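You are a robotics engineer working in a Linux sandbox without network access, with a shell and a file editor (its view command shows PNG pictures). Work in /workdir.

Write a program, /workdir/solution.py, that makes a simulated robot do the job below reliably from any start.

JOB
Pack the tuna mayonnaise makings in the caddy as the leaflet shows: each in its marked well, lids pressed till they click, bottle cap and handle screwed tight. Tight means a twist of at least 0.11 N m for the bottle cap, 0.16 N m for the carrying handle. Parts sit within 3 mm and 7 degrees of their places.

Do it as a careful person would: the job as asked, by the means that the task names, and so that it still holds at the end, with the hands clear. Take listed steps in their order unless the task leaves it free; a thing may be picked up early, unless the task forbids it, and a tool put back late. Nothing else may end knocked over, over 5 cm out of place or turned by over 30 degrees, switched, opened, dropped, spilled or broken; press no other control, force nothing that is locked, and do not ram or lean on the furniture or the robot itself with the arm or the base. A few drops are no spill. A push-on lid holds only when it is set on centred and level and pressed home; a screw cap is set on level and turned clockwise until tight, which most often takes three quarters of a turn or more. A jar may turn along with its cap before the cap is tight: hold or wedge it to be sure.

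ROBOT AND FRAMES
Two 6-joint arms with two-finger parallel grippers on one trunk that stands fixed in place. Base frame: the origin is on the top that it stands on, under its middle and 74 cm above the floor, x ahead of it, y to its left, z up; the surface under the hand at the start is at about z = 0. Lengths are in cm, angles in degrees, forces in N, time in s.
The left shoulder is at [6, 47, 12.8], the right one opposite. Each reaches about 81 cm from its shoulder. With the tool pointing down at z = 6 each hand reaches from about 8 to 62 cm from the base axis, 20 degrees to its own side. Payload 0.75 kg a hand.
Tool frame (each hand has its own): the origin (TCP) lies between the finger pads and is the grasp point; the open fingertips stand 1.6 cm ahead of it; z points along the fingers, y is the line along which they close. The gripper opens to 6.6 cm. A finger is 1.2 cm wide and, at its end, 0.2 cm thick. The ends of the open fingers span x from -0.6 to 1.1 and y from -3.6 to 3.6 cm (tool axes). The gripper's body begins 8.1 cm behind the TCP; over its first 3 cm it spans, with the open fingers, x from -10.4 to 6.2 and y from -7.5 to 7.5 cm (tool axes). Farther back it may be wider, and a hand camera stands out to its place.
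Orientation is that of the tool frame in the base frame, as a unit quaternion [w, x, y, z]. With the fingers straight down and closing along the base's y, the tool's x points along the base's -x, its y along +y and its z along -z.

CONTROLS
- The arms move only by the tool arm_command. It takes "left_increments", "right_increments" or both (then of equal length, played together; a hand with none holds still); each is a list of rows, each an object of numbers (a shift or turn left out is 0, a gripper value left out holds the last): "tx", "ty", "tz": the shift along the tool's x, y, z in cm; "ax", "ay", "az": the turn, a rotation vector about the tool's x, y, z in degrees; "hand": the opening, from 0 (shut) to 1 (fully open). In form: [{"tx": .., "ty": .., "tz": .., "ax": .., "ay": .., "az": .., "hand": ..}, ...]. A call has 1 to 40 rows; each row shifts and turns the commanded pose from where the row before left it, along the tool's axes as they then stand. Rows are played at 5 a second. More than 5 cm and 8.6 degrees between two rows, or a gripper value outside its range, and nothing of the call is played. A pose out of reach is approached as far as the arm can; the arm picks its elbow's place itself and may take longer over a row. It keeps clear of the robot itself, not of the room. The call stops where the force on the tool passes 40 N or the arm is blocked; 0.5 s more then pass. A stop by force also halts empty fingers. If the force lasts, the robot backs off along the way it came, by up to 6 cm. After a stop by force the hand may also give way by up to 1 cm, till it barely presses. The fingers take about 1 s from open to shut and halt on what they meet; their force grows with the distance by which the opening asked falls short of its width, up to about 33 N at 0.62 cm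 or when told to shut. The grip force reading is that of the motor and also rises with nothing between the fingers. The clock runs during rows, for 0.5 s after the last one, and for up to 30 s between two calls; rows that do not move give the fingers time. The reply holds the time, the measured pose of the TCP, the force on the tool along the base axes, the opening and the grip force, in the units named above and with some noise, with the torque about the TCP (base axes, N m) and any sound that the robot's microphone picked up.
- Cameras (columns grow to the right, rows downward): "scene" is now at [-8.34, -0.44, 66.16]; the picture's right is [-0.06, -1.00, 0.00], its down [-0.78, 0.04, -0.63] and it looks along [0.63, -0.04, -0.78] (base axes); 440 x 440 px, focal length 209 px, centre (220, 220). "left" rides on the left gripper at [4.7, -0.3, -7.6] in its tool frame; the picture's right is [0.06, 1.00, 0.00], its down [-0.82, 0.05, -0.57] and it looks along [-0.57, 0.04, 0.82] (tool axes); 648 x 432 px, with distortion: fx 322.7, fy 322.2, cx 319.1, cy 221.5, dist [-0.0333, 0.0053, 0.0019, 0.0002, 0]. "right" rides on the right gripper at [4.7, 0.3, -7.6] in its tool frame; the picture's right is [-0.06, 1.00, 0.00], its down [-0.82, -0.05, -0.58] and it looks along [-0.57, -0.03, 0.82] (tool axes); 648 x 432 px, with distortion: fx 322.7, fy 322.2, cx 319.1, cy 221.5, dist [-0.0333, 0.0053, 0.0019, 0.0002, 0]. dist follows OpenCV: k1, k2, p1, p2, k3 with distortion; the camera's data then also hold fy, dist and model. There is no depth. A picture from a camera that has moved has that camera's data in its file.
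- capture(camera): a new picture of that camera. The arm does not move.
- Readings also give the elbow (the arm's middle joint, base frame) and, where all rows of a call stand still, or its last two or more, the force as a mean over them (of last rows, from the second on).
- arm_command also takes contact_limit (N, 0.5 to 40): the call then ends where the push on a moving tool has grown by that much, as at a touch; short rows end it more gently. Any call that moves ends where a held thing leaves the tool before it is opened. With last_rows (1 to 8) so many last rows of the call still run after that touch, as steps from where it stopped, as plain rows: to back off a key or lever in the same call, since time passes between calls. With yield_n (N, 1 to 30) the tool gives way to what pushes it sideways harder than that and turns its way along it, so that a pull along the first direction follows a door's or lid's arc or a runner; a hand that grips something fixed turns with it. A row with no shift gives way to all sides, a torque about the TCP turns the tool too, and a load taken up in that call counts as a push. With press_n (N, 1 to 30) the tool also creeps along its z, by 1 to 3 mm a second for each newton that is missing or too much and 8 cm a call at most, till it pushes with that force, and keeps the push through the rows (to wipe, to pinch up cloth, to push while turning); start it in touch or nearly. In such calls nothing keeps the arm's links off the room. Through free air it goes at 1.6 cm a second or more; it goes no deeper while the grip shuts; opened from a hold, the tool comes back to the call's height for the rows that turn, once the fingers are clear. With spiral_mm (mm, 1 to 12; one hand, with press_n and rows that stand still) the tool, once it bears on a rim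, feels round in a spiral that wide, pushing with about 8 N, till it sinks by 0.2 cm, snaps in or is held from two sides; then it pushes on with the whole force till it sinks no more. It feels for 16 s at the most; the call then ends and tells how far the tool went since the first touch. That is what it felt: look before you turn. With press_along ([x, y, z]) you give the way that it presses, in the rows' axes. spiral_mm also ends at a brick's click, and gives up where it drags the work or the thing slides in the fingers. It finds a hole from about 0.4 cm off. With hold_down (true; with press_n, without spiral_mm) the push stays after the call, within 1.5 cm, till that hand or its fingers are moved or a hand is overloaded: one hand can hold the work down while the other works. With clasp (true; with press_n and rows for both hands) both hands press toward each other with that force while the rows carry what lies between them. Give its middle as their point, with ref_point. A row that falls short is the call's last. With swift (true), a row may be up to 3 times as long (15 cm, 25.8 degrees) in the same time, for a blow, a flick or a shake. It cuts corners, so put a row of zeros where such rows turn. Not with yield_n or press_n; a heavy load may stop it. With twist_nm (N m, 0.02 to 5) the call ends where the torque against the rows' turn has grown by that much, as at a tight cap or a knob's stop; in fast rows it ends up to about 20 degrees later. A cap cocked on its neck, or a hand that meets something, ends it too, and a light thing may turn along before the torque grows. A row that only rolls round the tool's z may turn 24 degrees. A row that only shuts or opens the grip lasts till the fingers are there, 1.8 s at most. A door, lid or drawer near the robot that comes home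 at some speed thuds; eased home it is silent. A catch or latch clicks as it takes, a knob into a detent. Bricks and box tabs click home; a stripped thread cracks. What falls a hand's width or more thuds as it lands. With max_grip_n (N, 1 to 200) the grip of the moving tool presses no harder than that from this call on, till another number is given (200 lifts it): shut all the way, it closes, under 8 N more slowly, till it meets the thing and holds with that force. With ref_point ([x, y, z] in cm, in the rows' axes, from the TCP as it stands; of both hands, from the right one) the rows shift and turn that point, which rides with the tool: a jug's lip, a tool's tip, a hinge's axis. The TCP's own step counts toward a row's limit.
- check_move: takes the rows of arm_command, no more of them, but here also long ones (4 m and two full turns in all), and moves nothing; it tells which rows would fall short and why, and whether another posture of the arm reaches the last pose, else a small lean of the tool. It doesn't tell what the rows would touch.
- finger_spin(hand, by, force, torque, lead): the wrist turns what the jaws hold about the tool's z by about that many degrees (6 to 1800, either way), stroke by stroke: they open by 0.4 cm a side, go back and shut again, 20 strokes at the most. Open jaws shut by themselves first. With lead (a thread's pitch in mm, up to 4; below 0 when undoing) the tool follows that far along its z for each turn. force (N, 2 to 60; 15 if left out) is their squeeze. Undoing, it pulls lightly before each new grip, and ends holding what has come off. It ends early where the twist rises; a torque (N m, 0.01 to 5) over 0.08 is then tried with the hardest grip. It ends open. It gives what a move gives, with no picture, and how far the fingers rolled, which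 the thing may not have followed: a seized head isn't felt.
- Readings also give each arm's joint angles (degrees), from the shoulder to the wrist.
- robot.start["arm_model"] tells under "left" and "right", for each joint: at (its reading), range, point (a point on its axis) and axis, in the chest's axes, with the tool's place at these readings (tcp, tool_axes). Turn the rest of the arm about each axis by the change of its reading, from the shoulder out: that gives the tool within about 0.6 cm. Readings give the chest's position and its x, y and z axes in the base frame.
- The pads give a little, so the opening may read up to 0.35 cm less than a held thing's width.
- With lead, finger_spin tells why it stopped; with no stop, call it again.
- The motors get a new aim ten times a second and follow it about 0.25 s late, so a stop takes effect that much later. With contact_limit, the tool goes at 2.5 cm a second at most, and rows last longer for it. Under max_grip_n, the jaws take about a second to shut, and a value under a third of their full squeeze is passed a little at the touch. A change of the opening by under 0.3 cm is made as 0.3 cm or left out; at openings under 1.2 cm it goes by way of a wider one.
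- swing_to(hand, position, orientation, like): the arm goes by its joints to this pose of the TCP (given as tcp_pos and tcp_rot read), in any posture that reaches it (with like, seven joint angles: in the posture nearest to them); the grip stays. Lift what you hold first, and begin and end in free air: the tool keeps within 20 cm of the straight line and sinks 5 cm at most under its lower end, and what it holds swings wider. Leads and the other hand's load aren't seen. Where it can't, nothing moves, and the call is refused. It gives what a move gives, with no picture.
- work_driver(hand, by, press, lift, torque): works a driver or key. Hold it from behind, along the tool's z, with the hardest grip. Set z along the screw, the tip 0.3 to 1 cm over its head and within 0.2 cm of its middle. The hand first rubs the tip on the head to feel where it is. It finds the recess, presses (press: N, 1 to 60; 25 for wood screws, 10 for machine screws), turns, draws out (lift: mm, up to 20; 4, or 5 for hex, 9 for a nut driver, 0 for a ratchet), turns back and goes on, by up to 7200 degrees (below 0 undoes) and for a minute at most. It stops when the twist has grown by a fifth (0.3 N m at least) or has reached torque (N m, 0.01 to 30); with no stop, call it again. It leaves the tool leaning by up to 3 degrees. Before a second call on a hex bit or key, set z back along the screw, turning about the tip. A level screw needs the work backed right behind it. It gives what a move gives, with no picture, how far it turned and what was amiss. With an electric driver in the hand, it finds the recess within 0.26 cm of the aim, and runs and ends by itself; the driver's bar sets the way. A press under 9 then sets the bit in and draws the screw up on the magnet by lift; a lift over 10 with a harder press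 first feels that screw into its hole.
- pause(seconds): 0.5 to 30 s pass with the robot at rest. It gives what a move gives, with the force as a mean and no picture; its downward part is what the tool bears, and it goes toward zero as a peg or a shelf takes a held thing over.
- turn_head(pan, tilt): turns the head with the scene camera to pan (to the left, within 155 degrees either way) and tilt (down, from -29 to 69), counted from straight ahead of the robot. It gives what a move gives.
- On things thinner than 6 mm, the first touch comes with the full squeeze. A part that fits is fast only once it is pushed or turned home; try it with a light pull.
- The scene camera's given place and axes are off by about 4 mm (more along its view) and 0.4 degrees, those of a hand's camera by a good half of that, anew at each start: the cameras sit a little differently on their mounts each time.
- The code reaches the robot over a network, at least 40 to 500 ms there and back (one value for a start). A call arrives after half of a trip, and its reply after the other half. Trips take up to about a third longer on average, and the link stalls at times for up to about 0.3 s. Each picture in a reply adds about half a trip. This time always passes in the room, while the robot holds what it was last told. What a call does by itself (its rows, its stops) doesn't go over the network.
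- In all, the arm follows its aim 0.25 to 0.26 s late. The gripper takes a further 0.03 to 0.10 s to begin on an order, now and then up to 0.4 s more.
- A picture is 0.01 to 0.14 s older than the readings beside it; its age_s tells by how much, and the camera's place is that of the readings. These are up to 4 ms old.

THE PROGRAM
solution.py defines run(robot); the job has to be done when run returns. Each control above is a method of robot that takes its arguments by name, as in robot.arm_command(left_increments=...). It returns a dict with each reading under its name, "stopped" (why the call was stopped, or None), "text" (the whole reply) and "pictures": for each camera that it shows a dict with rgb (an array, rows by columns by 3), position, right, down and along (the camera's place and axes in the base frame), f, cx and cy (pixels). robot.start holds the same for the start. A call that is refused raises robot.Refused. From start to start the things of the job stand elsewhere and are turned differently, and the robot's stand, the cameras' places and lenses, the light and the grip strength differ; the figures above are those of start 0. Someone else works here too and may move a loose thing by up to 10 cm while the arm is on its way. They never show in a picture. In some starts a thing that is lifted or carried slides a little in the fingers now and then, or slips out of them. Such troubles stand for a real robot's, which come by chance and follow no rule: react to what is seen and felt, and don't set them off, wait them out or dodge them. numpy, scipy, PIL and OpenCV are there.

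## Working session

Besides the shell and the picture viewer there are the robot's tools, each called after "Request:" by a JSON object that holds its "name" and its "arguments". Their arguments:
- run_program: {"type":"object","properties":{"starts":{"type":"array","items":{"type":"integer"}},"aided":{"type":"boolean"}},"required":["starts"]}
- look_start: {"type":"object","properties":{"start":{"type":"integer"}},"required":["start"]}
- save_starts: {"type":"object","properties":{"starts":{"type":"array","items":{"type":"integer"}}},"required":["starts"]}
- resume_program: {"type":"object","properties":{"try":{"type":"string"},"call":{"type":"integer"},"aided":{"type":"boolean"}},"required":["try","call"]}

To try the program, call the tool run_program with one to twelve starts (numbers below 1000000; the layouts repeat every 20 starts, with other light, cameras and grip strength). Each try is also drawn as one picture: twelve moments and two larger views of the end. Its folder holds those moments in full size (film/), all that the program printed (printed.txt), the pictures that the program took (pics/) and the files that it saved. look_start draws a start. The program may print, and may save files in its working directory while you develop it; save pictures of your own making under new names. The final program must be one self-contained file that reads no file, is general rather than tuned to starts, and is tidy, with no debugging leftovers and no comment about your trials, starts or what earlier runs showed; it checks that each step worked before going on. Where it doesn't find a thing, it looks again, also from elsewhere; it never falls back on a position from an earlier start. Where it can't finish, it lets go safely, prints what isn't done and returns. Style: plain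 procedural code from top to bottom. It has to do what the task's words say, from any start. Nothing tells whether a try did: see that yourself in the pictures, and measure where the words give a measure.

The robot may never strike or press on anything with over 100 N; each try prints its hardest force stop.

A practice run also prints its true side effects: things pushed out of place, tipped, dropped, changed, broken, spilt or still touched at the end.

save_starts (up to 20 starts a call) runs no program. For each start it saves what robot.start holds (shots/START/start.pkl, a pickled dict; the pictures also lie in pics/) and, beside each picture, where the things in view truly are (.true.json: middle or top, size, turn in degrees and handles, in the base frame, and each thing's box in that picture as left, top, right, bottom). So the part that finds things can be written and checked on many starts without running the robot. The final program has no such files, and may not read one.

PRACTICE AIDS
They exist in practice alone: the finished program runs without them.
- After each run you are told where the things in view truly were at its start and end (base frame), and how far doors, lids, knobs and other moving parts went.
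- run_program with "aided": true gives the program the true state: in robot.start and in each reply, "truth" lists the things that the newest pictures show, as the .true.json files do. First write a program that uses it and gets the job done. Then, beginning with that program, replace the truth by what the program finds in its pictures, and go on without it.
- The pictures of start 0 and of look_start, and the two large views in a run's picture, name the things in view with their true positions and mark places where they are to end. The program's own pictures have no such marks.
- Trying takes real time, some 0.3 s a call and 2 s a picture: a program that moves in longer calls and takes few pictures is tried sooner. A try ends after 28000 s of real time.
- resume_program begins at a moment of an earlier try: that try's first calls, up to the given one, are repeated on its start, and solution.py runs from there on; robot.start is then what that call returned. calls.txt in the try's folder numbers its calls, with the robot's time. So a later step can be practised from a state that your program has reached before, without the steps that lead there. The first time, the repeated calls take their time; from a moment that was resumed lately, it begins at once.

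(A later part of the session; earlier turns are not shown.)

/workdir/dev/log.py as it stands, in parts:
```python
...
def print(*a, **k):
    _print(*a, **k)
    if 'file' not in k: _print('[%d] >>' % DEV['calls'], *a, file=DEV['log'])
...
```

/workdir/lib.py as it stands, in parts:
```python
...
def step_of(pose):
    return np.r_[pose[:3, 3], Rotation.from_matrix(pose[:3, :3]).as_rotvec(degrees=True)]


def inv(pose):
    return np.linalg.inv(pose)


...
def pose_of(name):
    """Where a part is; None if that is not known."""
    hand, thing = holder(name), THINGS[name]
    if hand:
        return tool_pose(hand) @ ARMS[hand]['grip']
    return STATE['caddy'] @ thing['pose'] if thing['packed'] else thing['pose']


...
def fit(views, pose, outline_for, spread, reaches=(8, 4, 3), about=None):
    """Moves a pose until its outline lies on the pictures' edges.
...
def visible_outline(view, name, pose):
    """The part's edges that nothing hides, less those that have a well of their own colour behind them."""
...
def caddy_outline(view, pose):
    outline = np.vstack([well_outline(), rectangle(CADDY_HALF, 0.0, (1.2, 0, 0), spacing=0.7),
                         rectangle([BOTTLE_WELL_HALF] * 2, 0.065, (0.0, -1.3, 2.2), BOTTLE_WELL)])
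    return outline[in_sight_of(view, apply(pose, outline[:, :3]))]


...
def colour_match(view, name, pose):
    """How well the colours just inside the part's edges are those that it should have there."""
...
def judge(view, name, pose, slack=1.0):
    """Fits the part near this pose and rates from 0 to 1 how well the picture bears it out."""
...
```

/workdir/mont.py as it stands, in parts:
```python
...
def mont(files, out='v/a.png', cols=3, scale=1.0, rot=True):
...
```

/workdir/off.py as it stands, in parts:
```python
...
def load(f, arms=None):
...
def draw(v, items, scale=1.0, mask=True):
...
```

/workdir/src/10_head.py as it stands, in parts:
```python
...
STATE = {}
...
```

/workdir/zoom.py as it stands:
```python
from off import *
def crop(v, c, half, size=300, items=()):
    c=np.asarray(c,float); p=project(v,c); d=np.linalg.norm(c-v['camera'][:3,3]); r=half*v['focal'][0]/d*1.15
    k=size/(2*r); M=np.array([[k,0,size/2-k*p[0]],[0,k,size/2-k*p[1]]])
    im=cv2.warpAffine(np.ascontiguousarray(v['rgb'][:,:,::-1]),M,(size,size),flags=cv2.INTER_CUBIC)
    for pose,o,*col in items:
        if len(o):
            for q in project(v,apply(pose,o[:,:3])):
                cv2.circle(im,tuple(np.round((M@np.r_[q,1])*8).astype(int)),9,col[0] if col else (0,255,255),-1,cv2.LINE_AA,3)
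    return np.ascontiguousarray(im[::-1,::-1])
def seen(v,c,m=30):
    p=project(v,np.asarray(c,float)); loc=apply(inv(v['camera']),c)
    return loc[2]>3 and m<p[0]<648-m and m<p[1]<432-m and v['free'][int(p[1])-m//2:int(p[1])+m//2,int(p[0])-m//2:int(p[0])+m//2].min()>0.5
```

Request:
{"name": "run_program", "arguments": {"starts": [60,61,62,64,66,67,68,69,70,71,77,79], "aided": true}}

```text
start 60: the program ran to its end; ended at 1077 s after 599 calls; force stops 0; side effects: none; picture: runs/034_start60/film.png
truly, at the start (base frame, cm): red tomato pot middle [32.0, 16.0, 3.6], turned -90.0 degrees; yellow tuna pot middle [30.6, -39.3, 3.6], turned -165.0 degrees; green cucumber pot middle [35.1, 32.9, 3.6], turned 34.0 degrees; purple olive pot middle [29.5, -24.5, 3.6], turned 103.0 degrees; blue mayonnaise pot middle [40.0, 16.0, 3.6], turned -90.0 degrees; lemon juice bottle middle [58.0, 31.2, 2.1], turned -55.0 degrees; pot lid middle [40.0, -22.0, 1.8], turned -90.0 degrees; pot lid middle [41.9, -37.6, 1.8], turned 66.0 degrees; pot lid middle [44.3, 26.6, 1.8], turned 176.0 degrees; pot lid middle [48.2, 11.1, 1.8], turned -132.0 degrees; pot lid middle [42.2, -29.2, 1.8], turned -180.0 degrees; bottle cap middle [46.7, -17.8, 2.1], turned 120.0 degrees; carrying handle middle [47.8, -8.0, 2.3], turned -60.0 degrees; wooden caddy middle [31.7, -3.0, 3.4], turned -90.0 degrees; makings board middle [36.0, -3.0, 1.4], turned -90.0 degrees; caddy leaflet middle [63.0, -3.0, 13.3], turned -90.0 degrees
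truly, at the end (base frame, cm): red tomato pot middle [27.6, 5.3, 4.8], turned -101.0 degrees; yellow tuna pot middle [27.7, -3.1, 4.8], turned -127.0 degrees; green cucumber pot middle [27.7, -11.5, 4.8], turned -7.0 degrees; purple olive pot middle [37.8, 5.4, 4.8], turned 123.0 degrees; blue mayonnaise pot middle [37.8, -3.2, 4.8], turned -108.0 degrees; lemon juice bottle middle [37.9, -11.6, 6.7], turned -93.0 degrees; pot lid middle [37.8, -3.2, 7.0], turned -97.0 degrees; pot lid middle [27.7, -11.5, 7.0], turned 115.0 degrees; pot lid middle [37.8, 5.4, 7.0], turned 164.0 degrees; pot lid middle [27.6, 5.3, 7.0], turned -142.0 degrees; pot lid middle [27.7, -3.1, 7.0], turned -150.0 degrees; bottle cap middle [37.9, -11.6, 10.5], turned 140.0 degrees; carrying handle middle [32.8, -7.4, 10.9], turned 87.0 degrees; small orange t-shirt middle [17.2, 71.8, 3.2], its own corners (two of the hem, then the upper outer ends) [[25.1, 72.3, 0.1], [17.9, 71.5, 0.1], [12.3, 81.7, 0.1], [22.7, 64.1, 0.1]], the middle of its top edge [8.8, 74.1, 0.5], 20% lying open; wooden caddy middle [31.9, -3.1, 3.4], turned -90.0 degrees
Setback: the right hand was stopped in row 6 (right hand): the held thing left the tool; the commanded pose is now the measured one.
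The caddy is packed.

start 61: the program ran to its end; ended at 1201 s after 597 calls; force stops 0; side effects: none; picture: runs/034_start61/film.png
truly, at the start (base frame, cm): red tomato pot middle [35.8, 34.0, 3.6], turned 33.0 degrees; yellow tuna pot middle [23.6, -21.8, 3.6], turned -69.0 degrees; green cucumber pot middle [49.4, 34.0, 3.6], turned -107.0 degrees; purple olive pot middle [29.8, -37.2, 3.6], turned -177.0 degrees; blue mayonnaise pot middle [38.4, 14.5, 3.6], turned -161.0 degrees; lemon juice bottle middle [54.1, 26.6, 4.3], turned 103.0 degrees; pot lid middle [48.8, -32.1, 1.8], turned 156.0 degrees; pot lid middle [38.8, -38.3, 1.8], turned 8.0 degrees; pot lid middle [42.2, 25.5, 1.8], turned -153.0 degrees; pot lid middle [47.9, 11.1, 1.8], turned 8.0 degrees; pot lid middle [36.4, -29.9, 1.8], turned -93.0 degrees; bottle cap middle [32.4, -21.4, 2.1], turned -26.0 degrees; carrying handle middle [47.4, 1.7, 2.4], turned -106.0 degrees; wooden caddy middle [31.8, -3.0, 3.4], turned -90.0 degrees; makings board middle [36.0, -3.0, 1.4], turned -90.0 degrees; caddy leaflet middle [63.0, -3.0, 13.3], turned -90.0 degrees
truly, at the end (base frame, cm): red tomato pot middle [27.9, 5.2, 4.8], turned -9.0 degrees; yellow tuna pot middle [27.9, -3.4, 4.8], turned -71.0 degrees; green cucumber pot middle [27.9, -12.0, 4.8], turned -158.0 degrees; purple olive pot middle [38.2, 5.1, 4.8], turned -7.0 degrees; blue mayonnaise pot middle [38.1, -3.5, 4.8], turned -171.0 degrees; lemon juice bottle middle [38.1, -11.9, 6.7], turned -1.0 degrees; pot lid middle [27.9, -3.4, 7.0], turned -164.0 degrees; pot lid middle [38.1, -3.5, 7.0], turned 38.0 degrees; pot lid middle [38.2, 5.1, 7.0], turned -174.0 degrees; pot lid middle [27.9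, 5.2, 7.0], turned -12.0 degrees; pot lid middle [27.9, -12.0, 7.0], turned -63.0 degrees; bottle cap middle [38.1, -11.9, 10.5], turned 25.0 degrees; carrying handle middle [33.0, -7.7, 10.9], turned 3.0 degrees; small orange t-shirt middle [17.2, 71.8, 3.2], its own corners (two of the hem, then the upper outer ends) [[25.1, 72.3, 0.1], [17.9, 71.5, 0.1], [12.2, 81.7, 0.1], [22.6, 64.1, 0.1]], the middle of its top edge [8.8, 74.1, 0.5], 20% lying open; wooden caddy middle [32.1, -3.4, 3.4], turned -90.0 degrees
Setback: the left hand was stopped in row 6 (left hand): the held thing left the tool; the commanded pose is now the measured one.
Setback: the tomato is not where it was.
Setback: the caddy is not where it was.
The caddy is packed.

start 62: the program ran to its end; ended at 817 s after 466 calls; force stops 0; side effects: none; picture: runs/034_start62/film.png
truly, at the start (base frame, cm): red tomato pot middle [32.4, 14.6, 3.6], turned 8.0 degrees; yellow tuna pot middle [45.4, -25.6, 3.6], turned -40.0 degrees; green cucumber pot middle [38.7, 33.4, 3.6], turned -77.0 degrees; purple olive pot middle [48.3, -38.3, 3.6], turned 129.0 degrees; blue mayonnaise pot middle [46.9, 13.0, 3.6], turned 162.0 degrees; lemon juice bottle middle [46.3, 28.5, 5.5], turned 168.0 degrees; pot lid middle [22.5, -33.9, 1.8], turned -95.0 degrees; pot lid middle [34.6, -30.6, 1.8], turned -161.0 degrees; pot lid middle [34.4, 22.7, 1.8], turned -179.0 degrees; pot lid middle [46.7, 1.5, 1.8], turned 127.0 degrees; pot lid middle [22.1, -20.9, 1.8], turned 115.0 degrees; bottle cap middle [30.8, -38.3, 2.1], turned -138.0 degrees; carrying handle middle [47.8, 20.3, 2.4], turned -92.0 degrees; wooden caddy middle [31.7, -3.0, 3.4], turned -90.0 degrees; makings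 board middle [36.0, -3.0, 1.4], turned -90.0 degrees; caddy leaflet middle [63.0, -3.0, 13.3], turned -90.0 degrees
truly, at the end (base frame, cm): red tomato pot middle [27.5, 5.4, 4.8], turned -2.0 degrees; yellow tuna pot middle [27.5, -3.0, 4.8], turned -11.0 degrees; green cucumber pot middle [27.5, -11.6, 4.8], turned -128.0 degrees; purple olive pot middle [37.7, 5.6, 4.8], turned 163.0 degrees; blue mayonnaise pot middle [37.8, -3.0, 4.8], turned 140.0 degrees; lemon juice bottle middle [37.7, -11.5, 6.7], turned 87.0 degrees; pot lid middle [37.8, -3.0, 7.0], turned -86.0 degrees; pot lid middle [27.5, -11.6, 7.0], turned -121.0 degrees; pot lid middle [37.7, 5.6, 7.0], turned 168.0 degrees; pot lid middle [27.5, -3.0, 7.0], turned 106.0 degrees; pot lid middle [27.5, 5.4, 7.0], turned 84.0 degrees; bottle cap middle [37.7, -11.5, 10.5], turned -108.0 degrees; carrying handle middle [47.9, 20.3, 2.4], turned -92.0 degrees; small orange t-shirt middle [17.2, 71.8, 3.2], its own corners (two of the hem, then the upper outer ends) [[25.1, 72.3, 0.1], [17.9, 71.5, 0.1], [12.3, 81.7, 0.1], [22.7, 64.1, 0.1]], the middle of its top edge [8.8, 74.1, 0.5], 20% lying open; wooden caddy middle [31.8, -3.0, 3.4], turned -90.0 degrees
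Setback: the olive is not where it was.
Setback: the left hand has no clear way.
Setback: the left hand has no clear way.
Setback: the left hand has no clear way.
Setback: the left hand has no clear way.
Setback: the left hand has no clear way.
Setback: the left hand has no clear way.
Setback: the left hand has no clear way.
Setback: the left hand has no clear way.
Not done: the handle on its stud.

start 64: the program ran to its end; ended at 1012 s after 544 calls; force stops 0; side effects: none; picture: runs/034_start64/film.png
truly, at the start (base frame, cm): red tomato pot middle [28.2, 17.8, 3.6], turned 96.0 degrees; yellow tuna pot middle [26.2, -23.8, 3.6], turned 162.0 degrees; green cucumber pot middle [31.7, 31.4, 3.6], turned 141.0 degrees; purple olive pot middle [26.6, -33.7, 3.6], turned -5.0 degrees; blue mayonnaise pot middle [35.5, 18.0, 3.6], turned -170.0 degrees; lemon juice bottle middle [46.9, 28.9, 5.5], turned 71.0 degrees; pot lid middle [39.9, -39.9, 1.8], turned 122.0 degrees; pot lid middle [49.5, -34.7, 1.8], turned -110.0 degrees; pot lid middle [40.0, 25.0, 1.8], turned -90.0 degrees; pot lid middle [56.0, 24.6, 0.6], turned 104.0 degrees; pot lid middle [48.7, -20.6, 1.8], turned -77.0 degrees; bottle cap middle [37.8, -24.3, 2.1], turned -174.0 degrees; carrying handle middle [46.4, -0.4, 2.5], turned 112.0 degrees; wooden caddy middle [31.7, -3.0, 3.4], turned -90.0 degrees; makings board middle [36.0, -3.0, 1.4], turned -90.0 degrees; caddy leaflet middle [63.0, -3.0, 13.3], turned -90.0 degrees
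truly, at the end (base frame, cm): red tomato pot middle [27.6, 5.5, 4.8], turned 86.0 degrees; yellow tuna pot middle [27.5, -3.1, 4.8], turned 172.0 degrees; green cucumber pot middle [27.4, -11.6, 4.8], turned 101.0 degrees; purple olive pot middle [37.7, 5.5, 4.8], turned -110.0 degrees; blue mayonnaise pot middle [37.7, -3.1, 4.8], turned 170.0 degrees; lemon juice bottle middle [37.7, -11.5, 6.7], turned -3.0 degrees; pot lid middle [27.4, -11.6, 7.0], turned 170.0 degrees; pot lid middle [27.6, 5.5, 7.0], turned -60.0 degrees; pot lid middle [37.7, 5.5, 7.0], turned -19.0 degrees; pot lid middle [27.5, -3.1, 7.0], turned 133.0 degrees; pot lid middle [37.7, -3.1, 7.0], turned -69.0 degrees; bottle cap middle [37.7, -11.5, 10.5], turned -168.0 degrees; carrying handle middle [32.6, -7.3, 10.9], turned 57.0 degrees; small orange t-shirt middle [17.2, 71.8, 3.2], its own corners (two of the hem, then the upper outer ends) [[25.1, 72.3, 0.1], [17.9, 71.5, 0.1], [12.3, 81.7, 0.1], [22.7, 64.1, 0.1]], the middle of its top edge [8.8, 74.1, 0.5], 20% lying open
Setback: the caddy is not where it was.
The caddy is packed.

start 66: the program ran to its end; ended at 1331 s after 593 calls; force stops 0; side effects: none; picture: runs/034_start66/film.png
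truly, at the start (base frame, cm): red tomato pot middle [31.6, 18.2, 3.6], turned 84.0 degrees; yellow tuna pot middle [24.5, -31.3, 3.6], turned -71.0 degrees; green cucumber pot middle [45.2, 34.2, 3.6], turned -39.0 degrees; purple olive pot middle [36.8, -39.9, 3.6], turned -44.0 degrees; blue mayonnaise pot middle [33.1, 30.8, 3.6], turned -84.0 degrees; lemon juice bottle middle [49.1, 2.2, 5.5], turned -88.0 degrees; pot lid middle [48.6, -39.3, 1.8], turned 131.0 degrees; pot lid middle [28.0, -22.6, 1.8], turned 120.0 degrees; pot lid middle [40.0, 25.0, 1.8], turned -90.0 degrees; pot lid middle [55.8, 27.5, 0.6], turned -32.0 degrees; pot lid middle [45.4, -30.1, 1.8], turned -63.0 degrees; bottle cap middle [35.8, -29.2, 2.1], turned 169.0 degrees; carrying handle middle [45.3, -7.8, 2.5], turned -110.0 degrees; wooden caddy middle [31.8, -3.0, 3.4], turned -90.0 degrees; makings board middle [36.0, -3.0, 1.4], turned -90.0 degrees; caddy leaflet middle [63.0, -3.0, 13.3], turned -90.0 degrees
truly, at the end (base frame, cm): red tomato pot middle [27.7, 5.4, 4.8], turned 74.0 degrees; yellow tuna pot middle [27.7, -3.1, 4.8], turned -54.0 degrees; green cucumber pot middle [27.9, -11.7, 4.8], turned -89.0 degrees; purple olive pot middle [37.8, 5.5, 4.8], turned 5.0 degrees; blue mayonnaise pot middle [37.9, -3.2, 4.8], turned -119.0 degrees; lemon juice bottle middle [38.0, -11.5, 6.7], turned -92.0 degrees; pot lid middle [27.9, -11.7, 7.0], turned -176.0 degrees; pot lid middle [27.7, -3.1, 7.0], turned 141.0 degrees; pot lid middle [37.8, 5.5, 7.0], turned -108.0 degrees; pot lid middle [27.7, 5.4, 7.0], turned -103.0 degrees; pot lid middle [37.9, -3.2, 7.0], turned -33.0 degrees; bottle cap middle [38.0, -11.5, 10.5], turned -170.0 degrees; carrying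 handle middle [32.9, -7.4, 10.9], turned 93.0 degrees; small orange t-shirt middle [17.2, 71.8, 3.2], its own corners (two of the hem, then the upper outer ends) [[25.1, 72.3, 0.1], [17.9, 71.5, 0.1], [12.2, 81.7, 0.1], [22.6, 64.1, 0.1]], the middle of its top edge [8.8, 74.1, 0.5], 20% lying open; wooden caddy middle [32.0, -3.1, 3.4], turned -90.0 degrees
Setback: the caddy is not where it was.
Setback: the caddy is not where it was.
Setback: the handle is not where it was.
The caddy is packed.

start 67: the program ran to its end; ended at 1024 s after 529 calls; force stops 0; side effects: none; picture: runs/034_start67/film.png
truly, at the start (base frame, cm): red tomato pot middle [32.0, 16.0, 3.6], turned -90.0 degrees; yellow tuna pot middle [26.0, -22.0, 3.6], turned 18.0 degrees; green cucumber pot middle [28.3, 24.1, 3.6], turned 87.0 degrees; purple olive pot middle [42.6, -38.7, 3.6], turned 95.0 degrees; blue mayonnaise pot middle [37.2, 25.5, 3.6], turned -86.0 degrees; lemon juice bottle middle [54.7, 26.6, 4.3], turned 123.0 degrees; pot lid middle [23.5, -31.7, 1.8], turned 100.0 degrees; pot lid middle [51.3, -33.2, 1.7], turned -157.0 degrees; pot lid middle [45.2, 27.7, 1.8], turned -133.0 degrees; pot lid middle [47.7, -3.0, 1.8], turned -114.0 degrees; pot lid middle [36.6, -26.4, 1.8], turned -116.0 degrees; bottle cap middle [30.0, -32.1, 2.1], turned 3.0 degrees; carrying handle middle [47.1, -11.8, 2.5], turned 50.0 degrees; wooden caddy middle [31.7, -3.0, 3.4], turned -90.0 degrees; makings board middle [36.0, -3.0, 1.4], turned -90.0 degrees; caddy leaflet middle [63.2, -3.6, 13.3], turned -90.0 degrees
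truly, at the end (base frame, cm): red tomato pot middle [27.4, 5.4, 4.8], turned -100.0 degrees; yellow tuna pot middle [27.5, -3.1, 4.8], turned 29.0 degrees; green cucumber pot middle [27.5, -11.5, 4.8], turned 68.0 degrees; purple olive pot middle [37.7, 5.5, 4.8], turned 144.0 degrees; blue mayonnaise pot middle [37.7, -3.1, 4.8], turned -117.0 degrees; lemon juice bottle middle [37.7, -11.5, 6.7], turned 88.0 degrees; pot lid middle [37.7, -3.1, 7.0], turned 109.0 degrees; pot lid middle [27.4, 5.4, 7.0], turned -99.0 degrees; pot lid middle [37.7, 5.5, 7.0], turned -153.0 degrees; pot lid middle [27.5, -3.1, 7.0], turned -94.0 degrees; pot lid middle [27.5, -11.5, 7.0], turned -86.0 degrees; bottle cap middle [37.7, -11.5, 10.5], turned 21.0 degrees; carrying handle middle [32.6, -7.3, 10.9], turned 59.0 degrees; small orange t-shirt middle [17.2, 71.8, 3.2], its own corners (two of the hem, then the upper outer ends) [[25.1, 72.3, 0.1], [17.9, 71.5, 0.1], [12.3, 81.7, 0.1], [22.7, 64.1, 0.1]], the middle of its top edge [8.8, 74.1, 0.5], 20% lying open; wooden caddy middle [31.8, -3.0, 3.4], turned -90.0 degrees
The caddy is packed.

start 68: the program ran to its end; ended at 1047 s after 562 calls; force stops 0; side effects: none; picture: runs/034_start68/film.png
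truly, at the start (base frame, cm): red tomato pot middle [32.1, 31.4, 3.6], turned -178.0 degrees; yellow tuna pot middle [28.8, -24.5, 3.6], turned -123.0 degrees; green cucumber pot middle [29.6, 15.4, 3.6], turned -44.0 degrees; purple olive pot middle [23.7, -33.4, 3.6], turned 130.0 degrees; blue mayonnaise pot middle [48.0, 26.7, 3.6], turned 127.0 degrees; lemon juice bottle middle [39.6, 27.0, 5.5], turned -59.0 degrees; pot lid middle [40.0, -22.0, 1.8], turned -90.0 degrees; pot lid middle [38.9, -34.0, 1.8], turned 29.0 degrees; pot lid middle [47.1, 8.3, 1.8], turned 16.0 degrees; pot lid middle [44.3, 18.9, 1.8], turned 173.0 degrees; pot lid middle [47.8, -22.0, 1.8], turned -90.0 degrees; bottle cap middle [50.3, -33.1, 2.1], turned 88.0 degrees; carrying handle middle [48.4, -6.2, 2.4], turned 22.0 degrees; wooden caddy middle [31.7, -3.0, 3.4], turned -90.0 degrees; makings board middle [36.0, -3.0, 1.4], turned -90.0 degrees; caddy leaflet middle [63.0, -3.0, 13.3], turned -90.0 degrees
truly, at the end (base frame, cm): red tomato pot middle [27.5, 5.5, 4.8], turned 150.0 degrees; yellow tuna pot middle [27.5, -3.1, 4.8], turned -93.0 degrees; green cucumber pot middle [27.5, -11.6, 4.8], turned -63.0 degrees; purple olive pot middle [37.7, 5.5, 4.8], turned -82.0 degrees; blue mayonnaise pot middle [37.8, -3.1, 4.8], turned 96.0 degrees; lemon juice bottle middle [37.7, -11.5, 6.7], turned -2.0 degrees; pot lid middle [27.5, -3.1, 7.0], turned -81.0 degrees; pot lid middle [27.5, -11.6, 7.0], turned 69.0 degrees; pot lid middle [27.5, 5.5, 7.0], turned -13.0 degrees; pot lid middle [37.7, 5.5, 7.0], turned 153.0 degrees; pot lid middle [37.8, -3.1, 7.0], turned -73.0 degrees; bottle cap middle [37.7, -11.5, 10.5], turned 123.0 degrees; carrying handle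 middle [32.6, -7.3, 10.9], turned 107.0 degrees; small orange t-shirt middle [17.2, 71.8, 3.2], its own corners (two of the hem, then the upper outer ends) [[25.1, 72.3, 0.1], [17.9, 71.5, 0.1], [12.3, 81.7, 0.1], [22.7, 64.1, 0.1]], the middle of its top edge [8.8, 74.1, 0.5], 20% lying open; wooden caddy middle [31.8, -3.0, 3.4], turned -90.0 degrees
Setback: the tuna is not where it was.
Setback: the tuna is not where it was.
Setback: the cap has turned in the fingers.
The caddy is packed.

start 69: the program ran to its end; ended at 1253 s after 568 calls; force stops 0; side effects: none; picture: runs/034_start69/film.png
truly, at the start (base frame, cm): red tomato pot middle [49.8, 33.2, 3.6], turned 71.0 degrees; yellow tuna pot middle [35.0, -33.1, 3.6], turned -78.0 degrees; green cucumber pot middle [37.4, 34.1, 3.6], turned 130.0 degrees; purple olive pot middle [22.2, -28.1, 3.6], turned -46.0 degrees; blue mayonnaise pot middle [33.9, 14.5, 3.6], turned -105.0 degrees; lemon juice bottle middle [47.6, 17.7, 5.5], turned 31.0 degrees; pot lid middle [45.3, -32.7, 1.8], turned 174.0 degrees; pot lid middle [25.0, -37.7, 1.8], turned 170.0 degrees; pot lid middle [47.6, -0.2, 1.8], turned 164.0 degrees; pot lid middle [48.6, 10.5, 1.8], turned -178.0 degrees; pot lid middle [47.8, -22.0, 1.8], turned -90.0 degrees; bottle cap middle [47.4, -39.2, 2.1], turned -3.0 degrees; carrying handle middle [48.6, -9.3, 2.4], turned -76.0 degrees; wooden caddy middle [31.7, -3.0, 3.4], turned -90.0 degrees; makings board middle [36.0, -3.0, 1.4], turned -90.0 degrees; caddy leaflet middle [63.0, -3.0, 13.3], turned -90.0 degrees
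truly, at the end (base frame, cm): red tomato pot middle [27.5, 5.2, 4.8], turned 32.0 degrees; yellow tuna pot middle [27.4, -3.3, 4.8], turned -47.0 degrees; green cucumber pot middle [27.5, -11.8, 4.8], turned 81.0 degrees; purple olive pot middle [37.8, 5.1, 4.8], turned -165.0 degrees; blue mayonnaise pot middle [37.7, -3.4, 4.8], turned -127.0 degrees; lemon juice bottle middle [37.6, -11.9, 6.7], turned -2.0 degrees; pot lid middle [27.5, 5.2, 7.0], turned 64.0 degrees; pot lid middle [37.7, -3.4, 7.0], turned -170.0 degrees; pot lid middle [27.4, -3.3, 7.0], turned 172.0 degrees; pot lid middle [37.8, 5.1, 7.0], turned -177.0 degrees; pot lid middle [27.5, -11.8, 7.0], turned -63.0 degrees; bottle cap middle [37.6, -11.9, 10.5], turned 34.0 degrees; carrying handle middle [32.5, -7.6, 10.9], turned 66.0 degrees; small orange t-shirt middle [17.2, 71.8, 3.2], its own corners (two of the hem, then the upper outer ends) [[25.1, 72.3, 0.1], [17.9, 71.5, 0.1], [12.3, 81.7, 0.1], [22.7, 64.1, 0.1]], the middle of its top edge [8.8, 74.1, 0.5], 20% lying open; wooden caddy middle [31.7, -3.3, 3.4], turned -91.0 degrees
Setback: the mayonnaise is not where it was.
Setback: the caddy is not where it was.
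Setback: the caddy is not where it was.
Setback: the caddy is not where it was.
The caddy is packed.

start 70: the program ran to its end; ended at 1006 s after 542 calls; force stops 0; side effects: none; picture: runs/034_start70/film.png
truly, at the start (base frame, cm): red tomato pot middle [30.0, 15.8, 3.6], turned 93.0 degrees; yellow tuna pot middle [47.4, -16.3, 3.6], turned 179.0 degrees; green cucumber pot middle [32.0, 25.0, 3.6], turned -90.0 degrees; purple olive pot middle [50.2, -37.2, 3.6], turned 73.0 degrees; blue mayonnaise pot middle [41.4, 18.0, 3.6], turned 20.0 degrees; lemon juice bottle middle [54.0, 28.5, 4.3], turned 64.0 degrees; pot lid middle [24.9, -21.6, 1.8], turned -165.0 degrees; pot lid middle [23.7, -36.0, 1.8], turned 163.0 degrees; pot lid middle [45.8, 31.7, 1.8], turned -115.0 degrees; pot lid middle [47.3, 7.3, 1.8], turned -153.0 degrees; pot lid middle [37.2, -40.2, 1.8], turned 144.0 degrees; bottle cap middle [39.6, -30.6, 2.1], turned 59.0 degrees; carrying handle middle [48.2, 15.3, 2.5], turned 115.0 degrees; wooden caddy middle [31.7, -3.0, 3.4], turned -90.0 degrees; makings board middle [36.0, -3.0, 1.4], turned -90.0 degrees; caddy leaflet middle [63.0, -3.0, 13.3], turned -90.0 degrees
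truly, at the end (base frame, cm): red tomato pot middle [27.5, 5.3, 4.8], turned 82.0 degrees; yellow tuna pot middle [27.4, -3.1, 4.8], turned -163.0 degrees; green cucumber pot middle [27.3, -11.6, 4.8], turned -121.0 degrees; purple olive pot middle [37.7, 5.4, 4.8], turned 120.0 degrees; blue mayonnaise pot middle [37.6, -3.3, 4.8], turned -2.0 degrees; lemon juice bottle middle [37.5, -11.8, 6.7], turned -3.0 degrees; pot lid middle [27.3, -11.6, 7.0], turned -165.0 degrees; pot lid middle [37.6, -3.3, 7.0], turned -178.0 degrees; pot lid middle [37.7, 5.4, 7.0], turned -146.0 degrees; pot lid middle [27.4, -3.1, 7.0], turned 106.0 degrees; pot lid middle [27.5, 5.3, 7.0], turned -157.0 degrees; bottle cap middle [37.5, -11.8, 10.5], turned 76.0 degrees; carrying handle middle [32.5, -7.4, 10.9], turned 99.0 degrees; small orange t-shirt middle [17.2, 71.8, 3.2], its own corners (two of the hem, then the upper outer ends) [[25.1, 72.3, 0.1], [17.9, 71.5, 0.1], [12.3, 81.7, 0.1], [22.7, 64.1, 0.1]], the middle of its top edge [8.8, 74.1, 0.5], 20% lying open; wooden caddy middle [31.7, -3.2, 3.4], turned -91.0 degrees
Setback: the caddy is not where it was.
Setback: the caddy is not where it was.
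Setback: the caddy is not where it was.
The caddy is packed.

start 71: the program ran to its end; ended at 1203 s after 564 calls; force stops 0; side effects: none; picture: runs/034_start71/film.png
truly, at the start (base frame, cm): red tomato pot middle [32.0, 16.0, 3.6], turned -90.0 degrees; yellow tuna pot middle [26.8, -20.0, 3.6], turned -81.0 degrees; green cucumber pot middle [34.3, 34.0, 3.6], turned -21.0 degrees; purple olive pot middle [33.1, -29.8, 3.6], turned 34.0 degrees; blue mayonnaise pot middle [55.0, 25.9, 2.4], turned 110.0 degrees; lemon juice bottle middle [48.0, 28.5, 5.5], turned 82.0 degrees; pot lid middle [43.7, -23.8, 1.8], turned -157.0 degrees; pot lid middle [36.8, -38.1, 1.8], turned 88.0 degrees; pot lid middle [33.3, 23.3, 1.8], turned -177.0 degrees; pot lid middle [45.8, 14.2, 1.8], turned -93.0 degrees; pot lid middle [24.2, -37.3, 1.8], turned 107.0 degrees; bottle cap middle [43.0, -41.0, 2.1], turned 93.0 degrees; carrying handle middle [46.0, 2.6, 2.5], turned -87.0 degrees; wooden caddy middle [31.7, -3.0, 3.4], turned -90.0 degrees; makings board middle [36.0, -3.0, 1.4], turned -90.0 degrees; caddy leaflet middle [63.0, -3.0, 13.3], turned -90.0 degrees
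truly, at the end (base frame, cm): red tomato pot middle [27.4, 5.5, 4.8], turned -100.0 degrees; yellow tuna pot middle [27.4, -3.0, 4.8], turned -81.0 degrees; green cucumber pot middle [27.5, -11.5, 4.8], turned -70.0 degrees; purple olive pot middle [37.6, 5.6, 4.8], turned 66.0 degrees; blue mayonnaise pot middle [37.6, -2.9, 4.8], turned 47.0 degrees; lemon juice bottle middle [37.7, -11.4, 6.7], turned -2.0 degrees; pot lid middle [27.5, -11.5, 7.0], turned -128.0 degrees; pot lid middle [37.6, -2.9, 7.0], turned 119.0 degrees; pot lid middle [37.6, 5.6, 7.0], turned 172.0 degrees; pot lid middle [27.4, 5.5, 7.0], turned -102.0 degrees; pot lid middle [27.4, -3.0, 7.0], turned 139.0 degrees; bottle cap middle [37.7, -11.4, 10.5], turned 132.0 degrees; carrying handle middle [14.2, 0.1, 1.3], turned -21.0 degrees; small orange t-shirt middle [17.2, 71.8, 3.2], its own corners (two of the hem, then the upper outer ends) [[25.1, 72.3, 0.1], [17.9, 71.5, 0.1], [12.3, 81.7, 0.1], [22.7, 64.1, 0.1]], the middle of its top edge [8.8, 74.1, 0.5], 20% lying open
Setback: the right hand has no room at the handle.
Setback: the right hand has no room at the handle.
Setback: the right hand has no room at the handle.
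Setback: the right hand has no room at the handle.
Setback: the right hand has no room at the handle.
Setback: the right hand has no room at the handle.
Setback: the right hand has no room at the handle.
Setback: the right hand has no room at the handle.
Setback: there is no free place for the handle.
Not done: the handle on its stud.

start 77: the program ran to its end; ended at 869 s after 467 calls; force stops 0; side effects: none; picture: runs/034_start77/film.png
truly, at the start (base frame, cm): red tomato pot middle [46.1, 28.3, 3.6], turned -121.0 degrees; yellow tuna pot middle [25.3, -38.1, 3.6], turned -161.0 degrees; green cucumber pot middle [28.2, 10.1, 3.6], turned 85.0 degrees; purple olive pot middle [22.5, -26.0, 3.6], turned 60.0 degrees; blue mayonnaise pot middle [47.2, 17.6, 3.6], turned -94.0 degrees; lemon juice bottle middle [47.8, -6.4, 5.5], turned -100.0 degrees; pot lid middle [40.0, -27.0, 1.8], turned -90.0 degrees; pot lid middle [40.8, -39.2, 1.8], turned 93.0 degrees; pot lid middle [37.1, 21.8, 1.8], turned 100.0 degrees; pot lid middle [47.8, 8.5, 1.8], turned -91.0 degrees; pot lid middle [47.8, -27.0, 1.8], turned -90.0 degrees; bottle cap middle [30.8, -25.1, 2.1], turned 57.0 degrees; carrying handle middle [38.8, 12.1, 2.5], turned -11.0 degrees; wooden caddy middle [31.7, -8.0, 3.4], turned -90.0 degrees; makings board middle [36.0, -8.0, 1.4], turned -90.0 degrees; caddy leaflet middle [63.0, -8.0, 13.3], turned -90.0 degrees
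truly, at the end (base frame, cm): red tomato pot middle [27.6, 0.6, 4.8], turned -161.0 degrees; yellow tuna pot middle [27.5, -8.0, 4.8], turned -121.0 degrees; green cucumber pot middle [27.4, -16.6, 4.8], turned 75.0 degrees; purple olive pot middle [37.7, 0.5, 4.8], turned 70.0 degrees; blue mayonnaise pot middle [37.7, -7.9, 4.8], turned -113.0 degrees; lemon juice bottle middle [37.8, -16.6, 6.7], turned 180.0 degrees; pot lid middle [27.6, 0.6, 7.0], turned -74.0 degrees; pot lid middle [37.7, 0.5, 7.0], turned 142.0 degrees; pot lid middle [27.5, -8.0, 7.0], turned 70.0 degrees; pot lid middle [37.7, -7.9, 7.0], turned -115.0 degrees; pot lid middle [27.4, -16.6, 7.0], turned 4.0 degrees; bottle cap middle [30.8, -25.1, 2.1], turned 57.0 degrees; carrying handle middle [39.0, 12.6, 2.5], turned 68.0 degrees; small orange t-shirt middle [17.2, 66.8, 3.2], its own corners (two of the hem, then the upper outer ends) [[25.1, 67.3, 0.1], [17.9, 66.5, 0.1], [12.3, 76.7, 0.1], [22.7, 59.1, 0.1]], the middle of its top edge [8.8, 69.1, 0.5], 20% lying open; wooden caddy middle [31.8, -8.0, 3.4], turned -90.0 degrees; makings board middle [36.0, -8.0, 1.4], turned -90.0 degrees
Setback: the cap is not where it was.
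Setback: the cap is not where it was.
Setback: the cap is not where it was.
Setback: the cap is not where it was.
Setback: the cap is not where it was.
Setback: the cap is not where it was.
Setback: the cap is not where it was.
Setback: the cap is not where it was.
Not done: the cap on the bottle, the handle on its stud.

start 79: the program ran to its end; ended at 766 s after 454 calls; force stops 0; side effects: none; picture: runs/034_start79/film.png
truly, at the start (base frame, cm): red tomato pot middle [44.7, 28.6, 3.6], turned -32.0 degrees; yellow tuna pot middle [22.0, -27.0, 3.6], turned 124.0 degrees; green cucumber pot middle [29.4, 26.4, 3.6], turned 67.0 degrees; purple olive pot middle [26.6, -43.3, 3.6], turned 157.0 degrees; blue mayonnaise pot middle [45.9, 10.5, 3.6], turned -71.0 degrees; lemon juice bottle middle [55.2, 25.9, 4.3], turned 94.0 degrees; pot lid middle [40.9, -34.2, 1.8], turned 94.0 degrees; pot lid middle [48.8, -43.6, 1.8], turned 97.0 degrees; pot lid middle [46.9, 18.0, 1.8], turned -88.0 degrees; pot lid middle [48.1, 0.7, 1.8], turned 66.0 degrees; pot lid middle [36.2, -43.3, 1.8], turned 78.0 degrees; bottle cap middle [29.3, -34.0, 2.1], turned -163.0 degrees; carrying handle middle [48.2, -9.8, 2.4], turned -42.0 degrees; wooden caddy middle [31.7, -8.0, 3.4], turned -90.0 degrees; makings board middle [36.0, -8.0, 1.4], turned -90.0 degrees; caddy leaflet middle [63.3, -9.5, 13.3], turned -90.0 degrees
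truly, at the end (base frame, cm): red tomato pot middle [27.6, 0.5, 4.8], turned -70.0 degrees; yellow tuna pot middle [27.5, -7.9, 4.8], turned 135.0 degrees; green cucumber pot middle [27.6, -16.5, 4.8], turned 38.0 degrees; purple olive pot middle [37.8, 0.4, 4.8], turned -153.0 degrees; blue mayonnaise pot middle [37.7, -8.1, 4.8], turned -91.0 degrees; lemon juice bottle middle [55.2, 25.9, 4.3], turned 94.0 degrees; pot lid middle [27.6, -16.5, 7.0], turned 145.0 degrees; pot lid middle [27.6, 0.5, 7.0], turned 157.0 degrees; pot lid middle [37.8, 0.4, 7.0], turned -109.0 degrees; pot lid middle [27.5, -7.9, 7.0], turned 28.0 degrees; pot lid middle [37.7, -8.1, 7.0], turned 138.0 degrees; bottle cap middle [29.3, -34.0, 2.1], turned -163.0 degrees; carrying handle middle [49.5, -9.0, 2.3], turned 37.0 degrees; small orange t-shirt middle [17.2, 66.8, 3.2], its own corners (two of the hem, then the upper outer ends) [[25.1, 67.3, 0.1], [17.9, 66.5, 0.1], [12.3, 76.7, 0.1], [22.7, 59.1, 0.1]], the middle of its top edge [8.8, 69.1, 0.5], 20% lying open; wooden caddy middle [31.8, -8.0, 3.4], turned -90.0 degrees; makings board middle [36.0, -8.0, 1.4], turned -90.0 degrees
Setback: the bottle is not where it was.
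Setback: the bottle is not where it was.
Setback: the bottle is not where it was.
Setback: the bottle is not where it was.
Setback: the bottle is not where it was.
Setback: the bottle is not where it was.
Setback: the bottle is not where it was.
Setback: the bottle is not where it was.
Not done: the bottle in its well, the cap on the bottle, the handle on its stud.
```

```bash
cd /workdir && export OMP_NUM_THREADS=1
sed -n '/== screw_on handle/,$p' runs/034_start62/log.txt | cut -c1-150 | head -12; echo; sed -n '/== screw_on handle/,$p' runs/034_start71/log.txt | cut -c1-150 | head -22; echo; sed -n '/== screw_on cap/,$p' runs/034_start77/log.txt | cut -c1-150 | head -16; echo; sed -n '/== pack_in_well bottle/,$p' runs/034_start79/log.txt | cut -c1-150 | head -16; grep -h -B1 "caddy is not" runs/034*/log.txt | grep -v "^--" | cut -c1-120
```

```text
[450] == screw_on handle stud cpu 49 t 783
[450] pick left handle lean 62
[452] >> Setback: the left hand has no clear way.
[452] -- regroup
[453] pick left handle lean 62
[454] >> Setback: the left hand has no clear way.
[454] -- regroup
[455] pick left handle lean 62
[456] >> Setback: the left hand has no clear way.
[456] -- regroup
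[457] pick left handle lean 62
[458] >> Setback: the left hand has no clear way.

[468] == screw_on handle stud cpu 70 t 909
[468] pick left handle lean 75
[472] look 74/0.87/0.87 handle true [45.5, 2.5, 2.5] t86 | err [0.04 0.01 0.13] tilt 86.7
[477] look 63/0.75/0.75 handle true [45.5, 2.5, 2.5] t86 | err [-0.03  0.09  0.04] tilt 86.8
[481] squeeze 1.48 [-7.7, 6.1, 0.3] 29.8
[481] closed 1.48 q [ 43.   50.2  48.7  13.9  77.4 140.4]
[483] grip 23/0.62/0.00 handle true [45.4, 2.4, 4.6] t86 | err [-0.09  0.09  0.07] tilt 86.7
[483] -- hand_over handle
[487] grip 29/0.81/0.00 handle true [14.7, 0.2, 9.8] t1 | err [-0.16 -0.21 -0.03] tilt 0.2
[490] >> Setback: the right hand has no room at the handle.
[490] -- regroup
[491] -- end_hand_over
[494] -- hand_over handle
[497] grip 31/0.82/0.00 handle true [15.2, 0.5, 8.9] t2 | err [-0.22 -0.33 -0.05] tilt 1.8
[500] >> Setback: the right hand has no room at the handle.
[500] -- regroup
[503] -- end_hand_over
[506] -- hand_over handle
[510] grip 28/0.74/0.00 handle true [14.6, 0.3, 8.9] t1 | err [ 0.11 -0.25 -0.12] tilt 0.4
[513] >> Setback: the right hand has no room at the handle.
[513] -- regroup
[516] -- end_hand_over

[407] == screw_on cap bottle cpu 50 t 742
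[407] pick right cap lean 0
[410] LOSE 10/0.17/0.17 cap true [30.8, -25.1, 2.1] t0 | err [ 0.07  0.05 -0.05] tilt 0.0
[410] identify cap 1 0.17 [ 30.74 -25.52   2.06]
[410] >> Setback: the cap is not where it was.
[410] -- regroup
[413] search cap
[415] identify cap 1 0.71 [ 30.71 -25.55   1.99]
[415] found cap true [30.8, -25.1, 2.1] t0 | err [-0.04 -0.1  -0.11] tilt 0.0
[415] pick right cap lean 0
[418] LOSE 13/0.22/0.22 cap true [30.8, -25.1, 2.1] t0 | err [-0.04 -0.1  -0.11] tilt 0.0
[418] identify cap 1 0.22 [ 30.71 -25.53   2.06]
[418] >> Setback: the cap is not where it was.
[418] -- regroup
[421] search cap
[423] identify cap 1 0.71 [ 30.73 -25.53   2.  ]

[364] == pack_in_well bottle cpu 49 t 620
[364] pick left bottle lean 0
[367] look 102/0.66/0.66 bottle true [55.2, 25.9, 4.3] t0 | err [-0.12 -0.02  0.11] tilt 0.8
[370] LOSE 92/0.55/0.00 bottle true [55.2, 25.9, 4.3] t0 | err [-0.12 -0.02  0.11] tilt 0.8
[370] identify bottle 1 0.00 None
[370] >> Setback: the bottle is not where it was.
[370] -- regroup
[373] search bottle
[375] identify bottle 1 0.74 [54.16 26.17  4.28]
[375] found bottle true [55.2, 25.9, 4.3] t0 | err [-0.07 -0.07 -0.02] tilt 0.4
[375] pick left bottle lean 0
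[378] look 100/0.65/0.65 bottle true [55.2, 25.9, 4.3] t0 | err [-0.14 -0.02  0.16] tilt 0.7
[382] LOSE 90/0.53/0.00 bottle true [55.2, 25.9, 4.3] t0 | err [-0.14 -0.02  0.16] tilt 0.7
[382] identify bottle 1 0.00 None
[382] >> Setback: the bottle is not where it was.
[382] -- regroup
[419] grip 82/0.69/0.00 bottle true [37.5, -11.5, 13.0] t1 | err [ 0.04 -0.02 -0.07] tilt 1.0
[419] >> Setback: the caddy is not where it was.
[383] grip 78/0.66/0.00 bottle true [37.9, -11.3, 12.9] t1 | err [ 0.06 -0.04 -0.11] tilt 1.2
[383] >> Setback: the caddy is not where it was.
[408] grip 80/0.68/0.00 bottle true [37.5, -11.6, 13.8] t1 | err [ 0.05 -0.05 -0.11] tilt 0.8
[408] >> Setback: the caddy is not where it was.
[417] grip 79/0.68/0.00 bottle true [38.0, -11.2, 12.3] t0 | err [ 0.01 -0.01 -0.09] tilt 0.9
[417] >> Setback: the caddy is not where it was.
[386] grip 76/0.64/0.00 bottle true [37.6, -11.9, 12.6] t1 | err [ 0.06 -0.12 -0.17] tilt 1.3
[386] >> Setback: the caddy is not where it was.
[395] grip 75/0.65/0.00 bottle true [37.5, -11.3, 12.1] t0 | err [ 0.04 -0.13 -0.3 ] tilt 1.0
[395] >> Setback: the caddy is not where it was.
[403] grip 72/0.62/0.00 bottle true [37.6, -11.3, 12.7] t0 | err [ 0.14 -0.19 -0.29] tilt 1.0
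[403] >> Setback: the caddy is not where it was.
[366] grip 77/0.69/0.00 bottle true [38.0, -11.5, 12.3] t1 | err [-0.04 -0.07 -0.15] tilt 1.1
[366] >> Setback: the caddy is not where it was.
[375] grip 74/0.67/0.00 bottle true [37.9, -11.0, 12.7] t1 | err [-0.05 -0.05 -0.19] tilt 1.5
[375] >> Setback: the caddy is not where it was.
[383] grip 71/0.65/0.00 bottle true [37.7, -10.9, 12.3] t1 | err [-0.04 -0.06 -0.14] tilt 1.8
[383] >> Setback: the caddy is not where it was.
```

```bash
cd /workdir && export OMP_NUM_THREADS=1; python3 - <<'EOF'
from zoom import *
ims=[]
for run,n,name in (('034_start77',410,'cap'),('034_start79',370,'bottle')):
    v=load(f'runs/{run}/views/{n:04d}.pkl'); P=pose_of(name); ims.append(draw(v,[(P,visible_outline(v,name,P))]))
    r=judge(v,name,P); print(r['agree'],r['share'],colour_match(v,name,r['pose']))
for run,n in (('034_start70',366),('034_start69',386)):
    v=load(f'runs/{run}/views/{n:04d}.pkl'); P=STATE['caddy']; ims.append(draw(v,[(P,caddy_outline(v,P))]))
    r=fit([v],P,caddy_outline,(0.4, 0.4, 0.15, 0.1, 0.1, 0.7), (12, 6, 3)); print(r['agree'],r['share'],step_of(inv(P)@r['pose']))
mont(ims,cols=2)
EOF
```

```text
10 0.1724137931034483 0.818922893078741
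92 0.5476190476190477 0.0
13 0.7647058823529411 [ 0.21  0.49 -0.1   0.01 -0.    0.17]
19 0.95 [ 0.1  -0.03  0.01 -0.   -0.    0.03]
```

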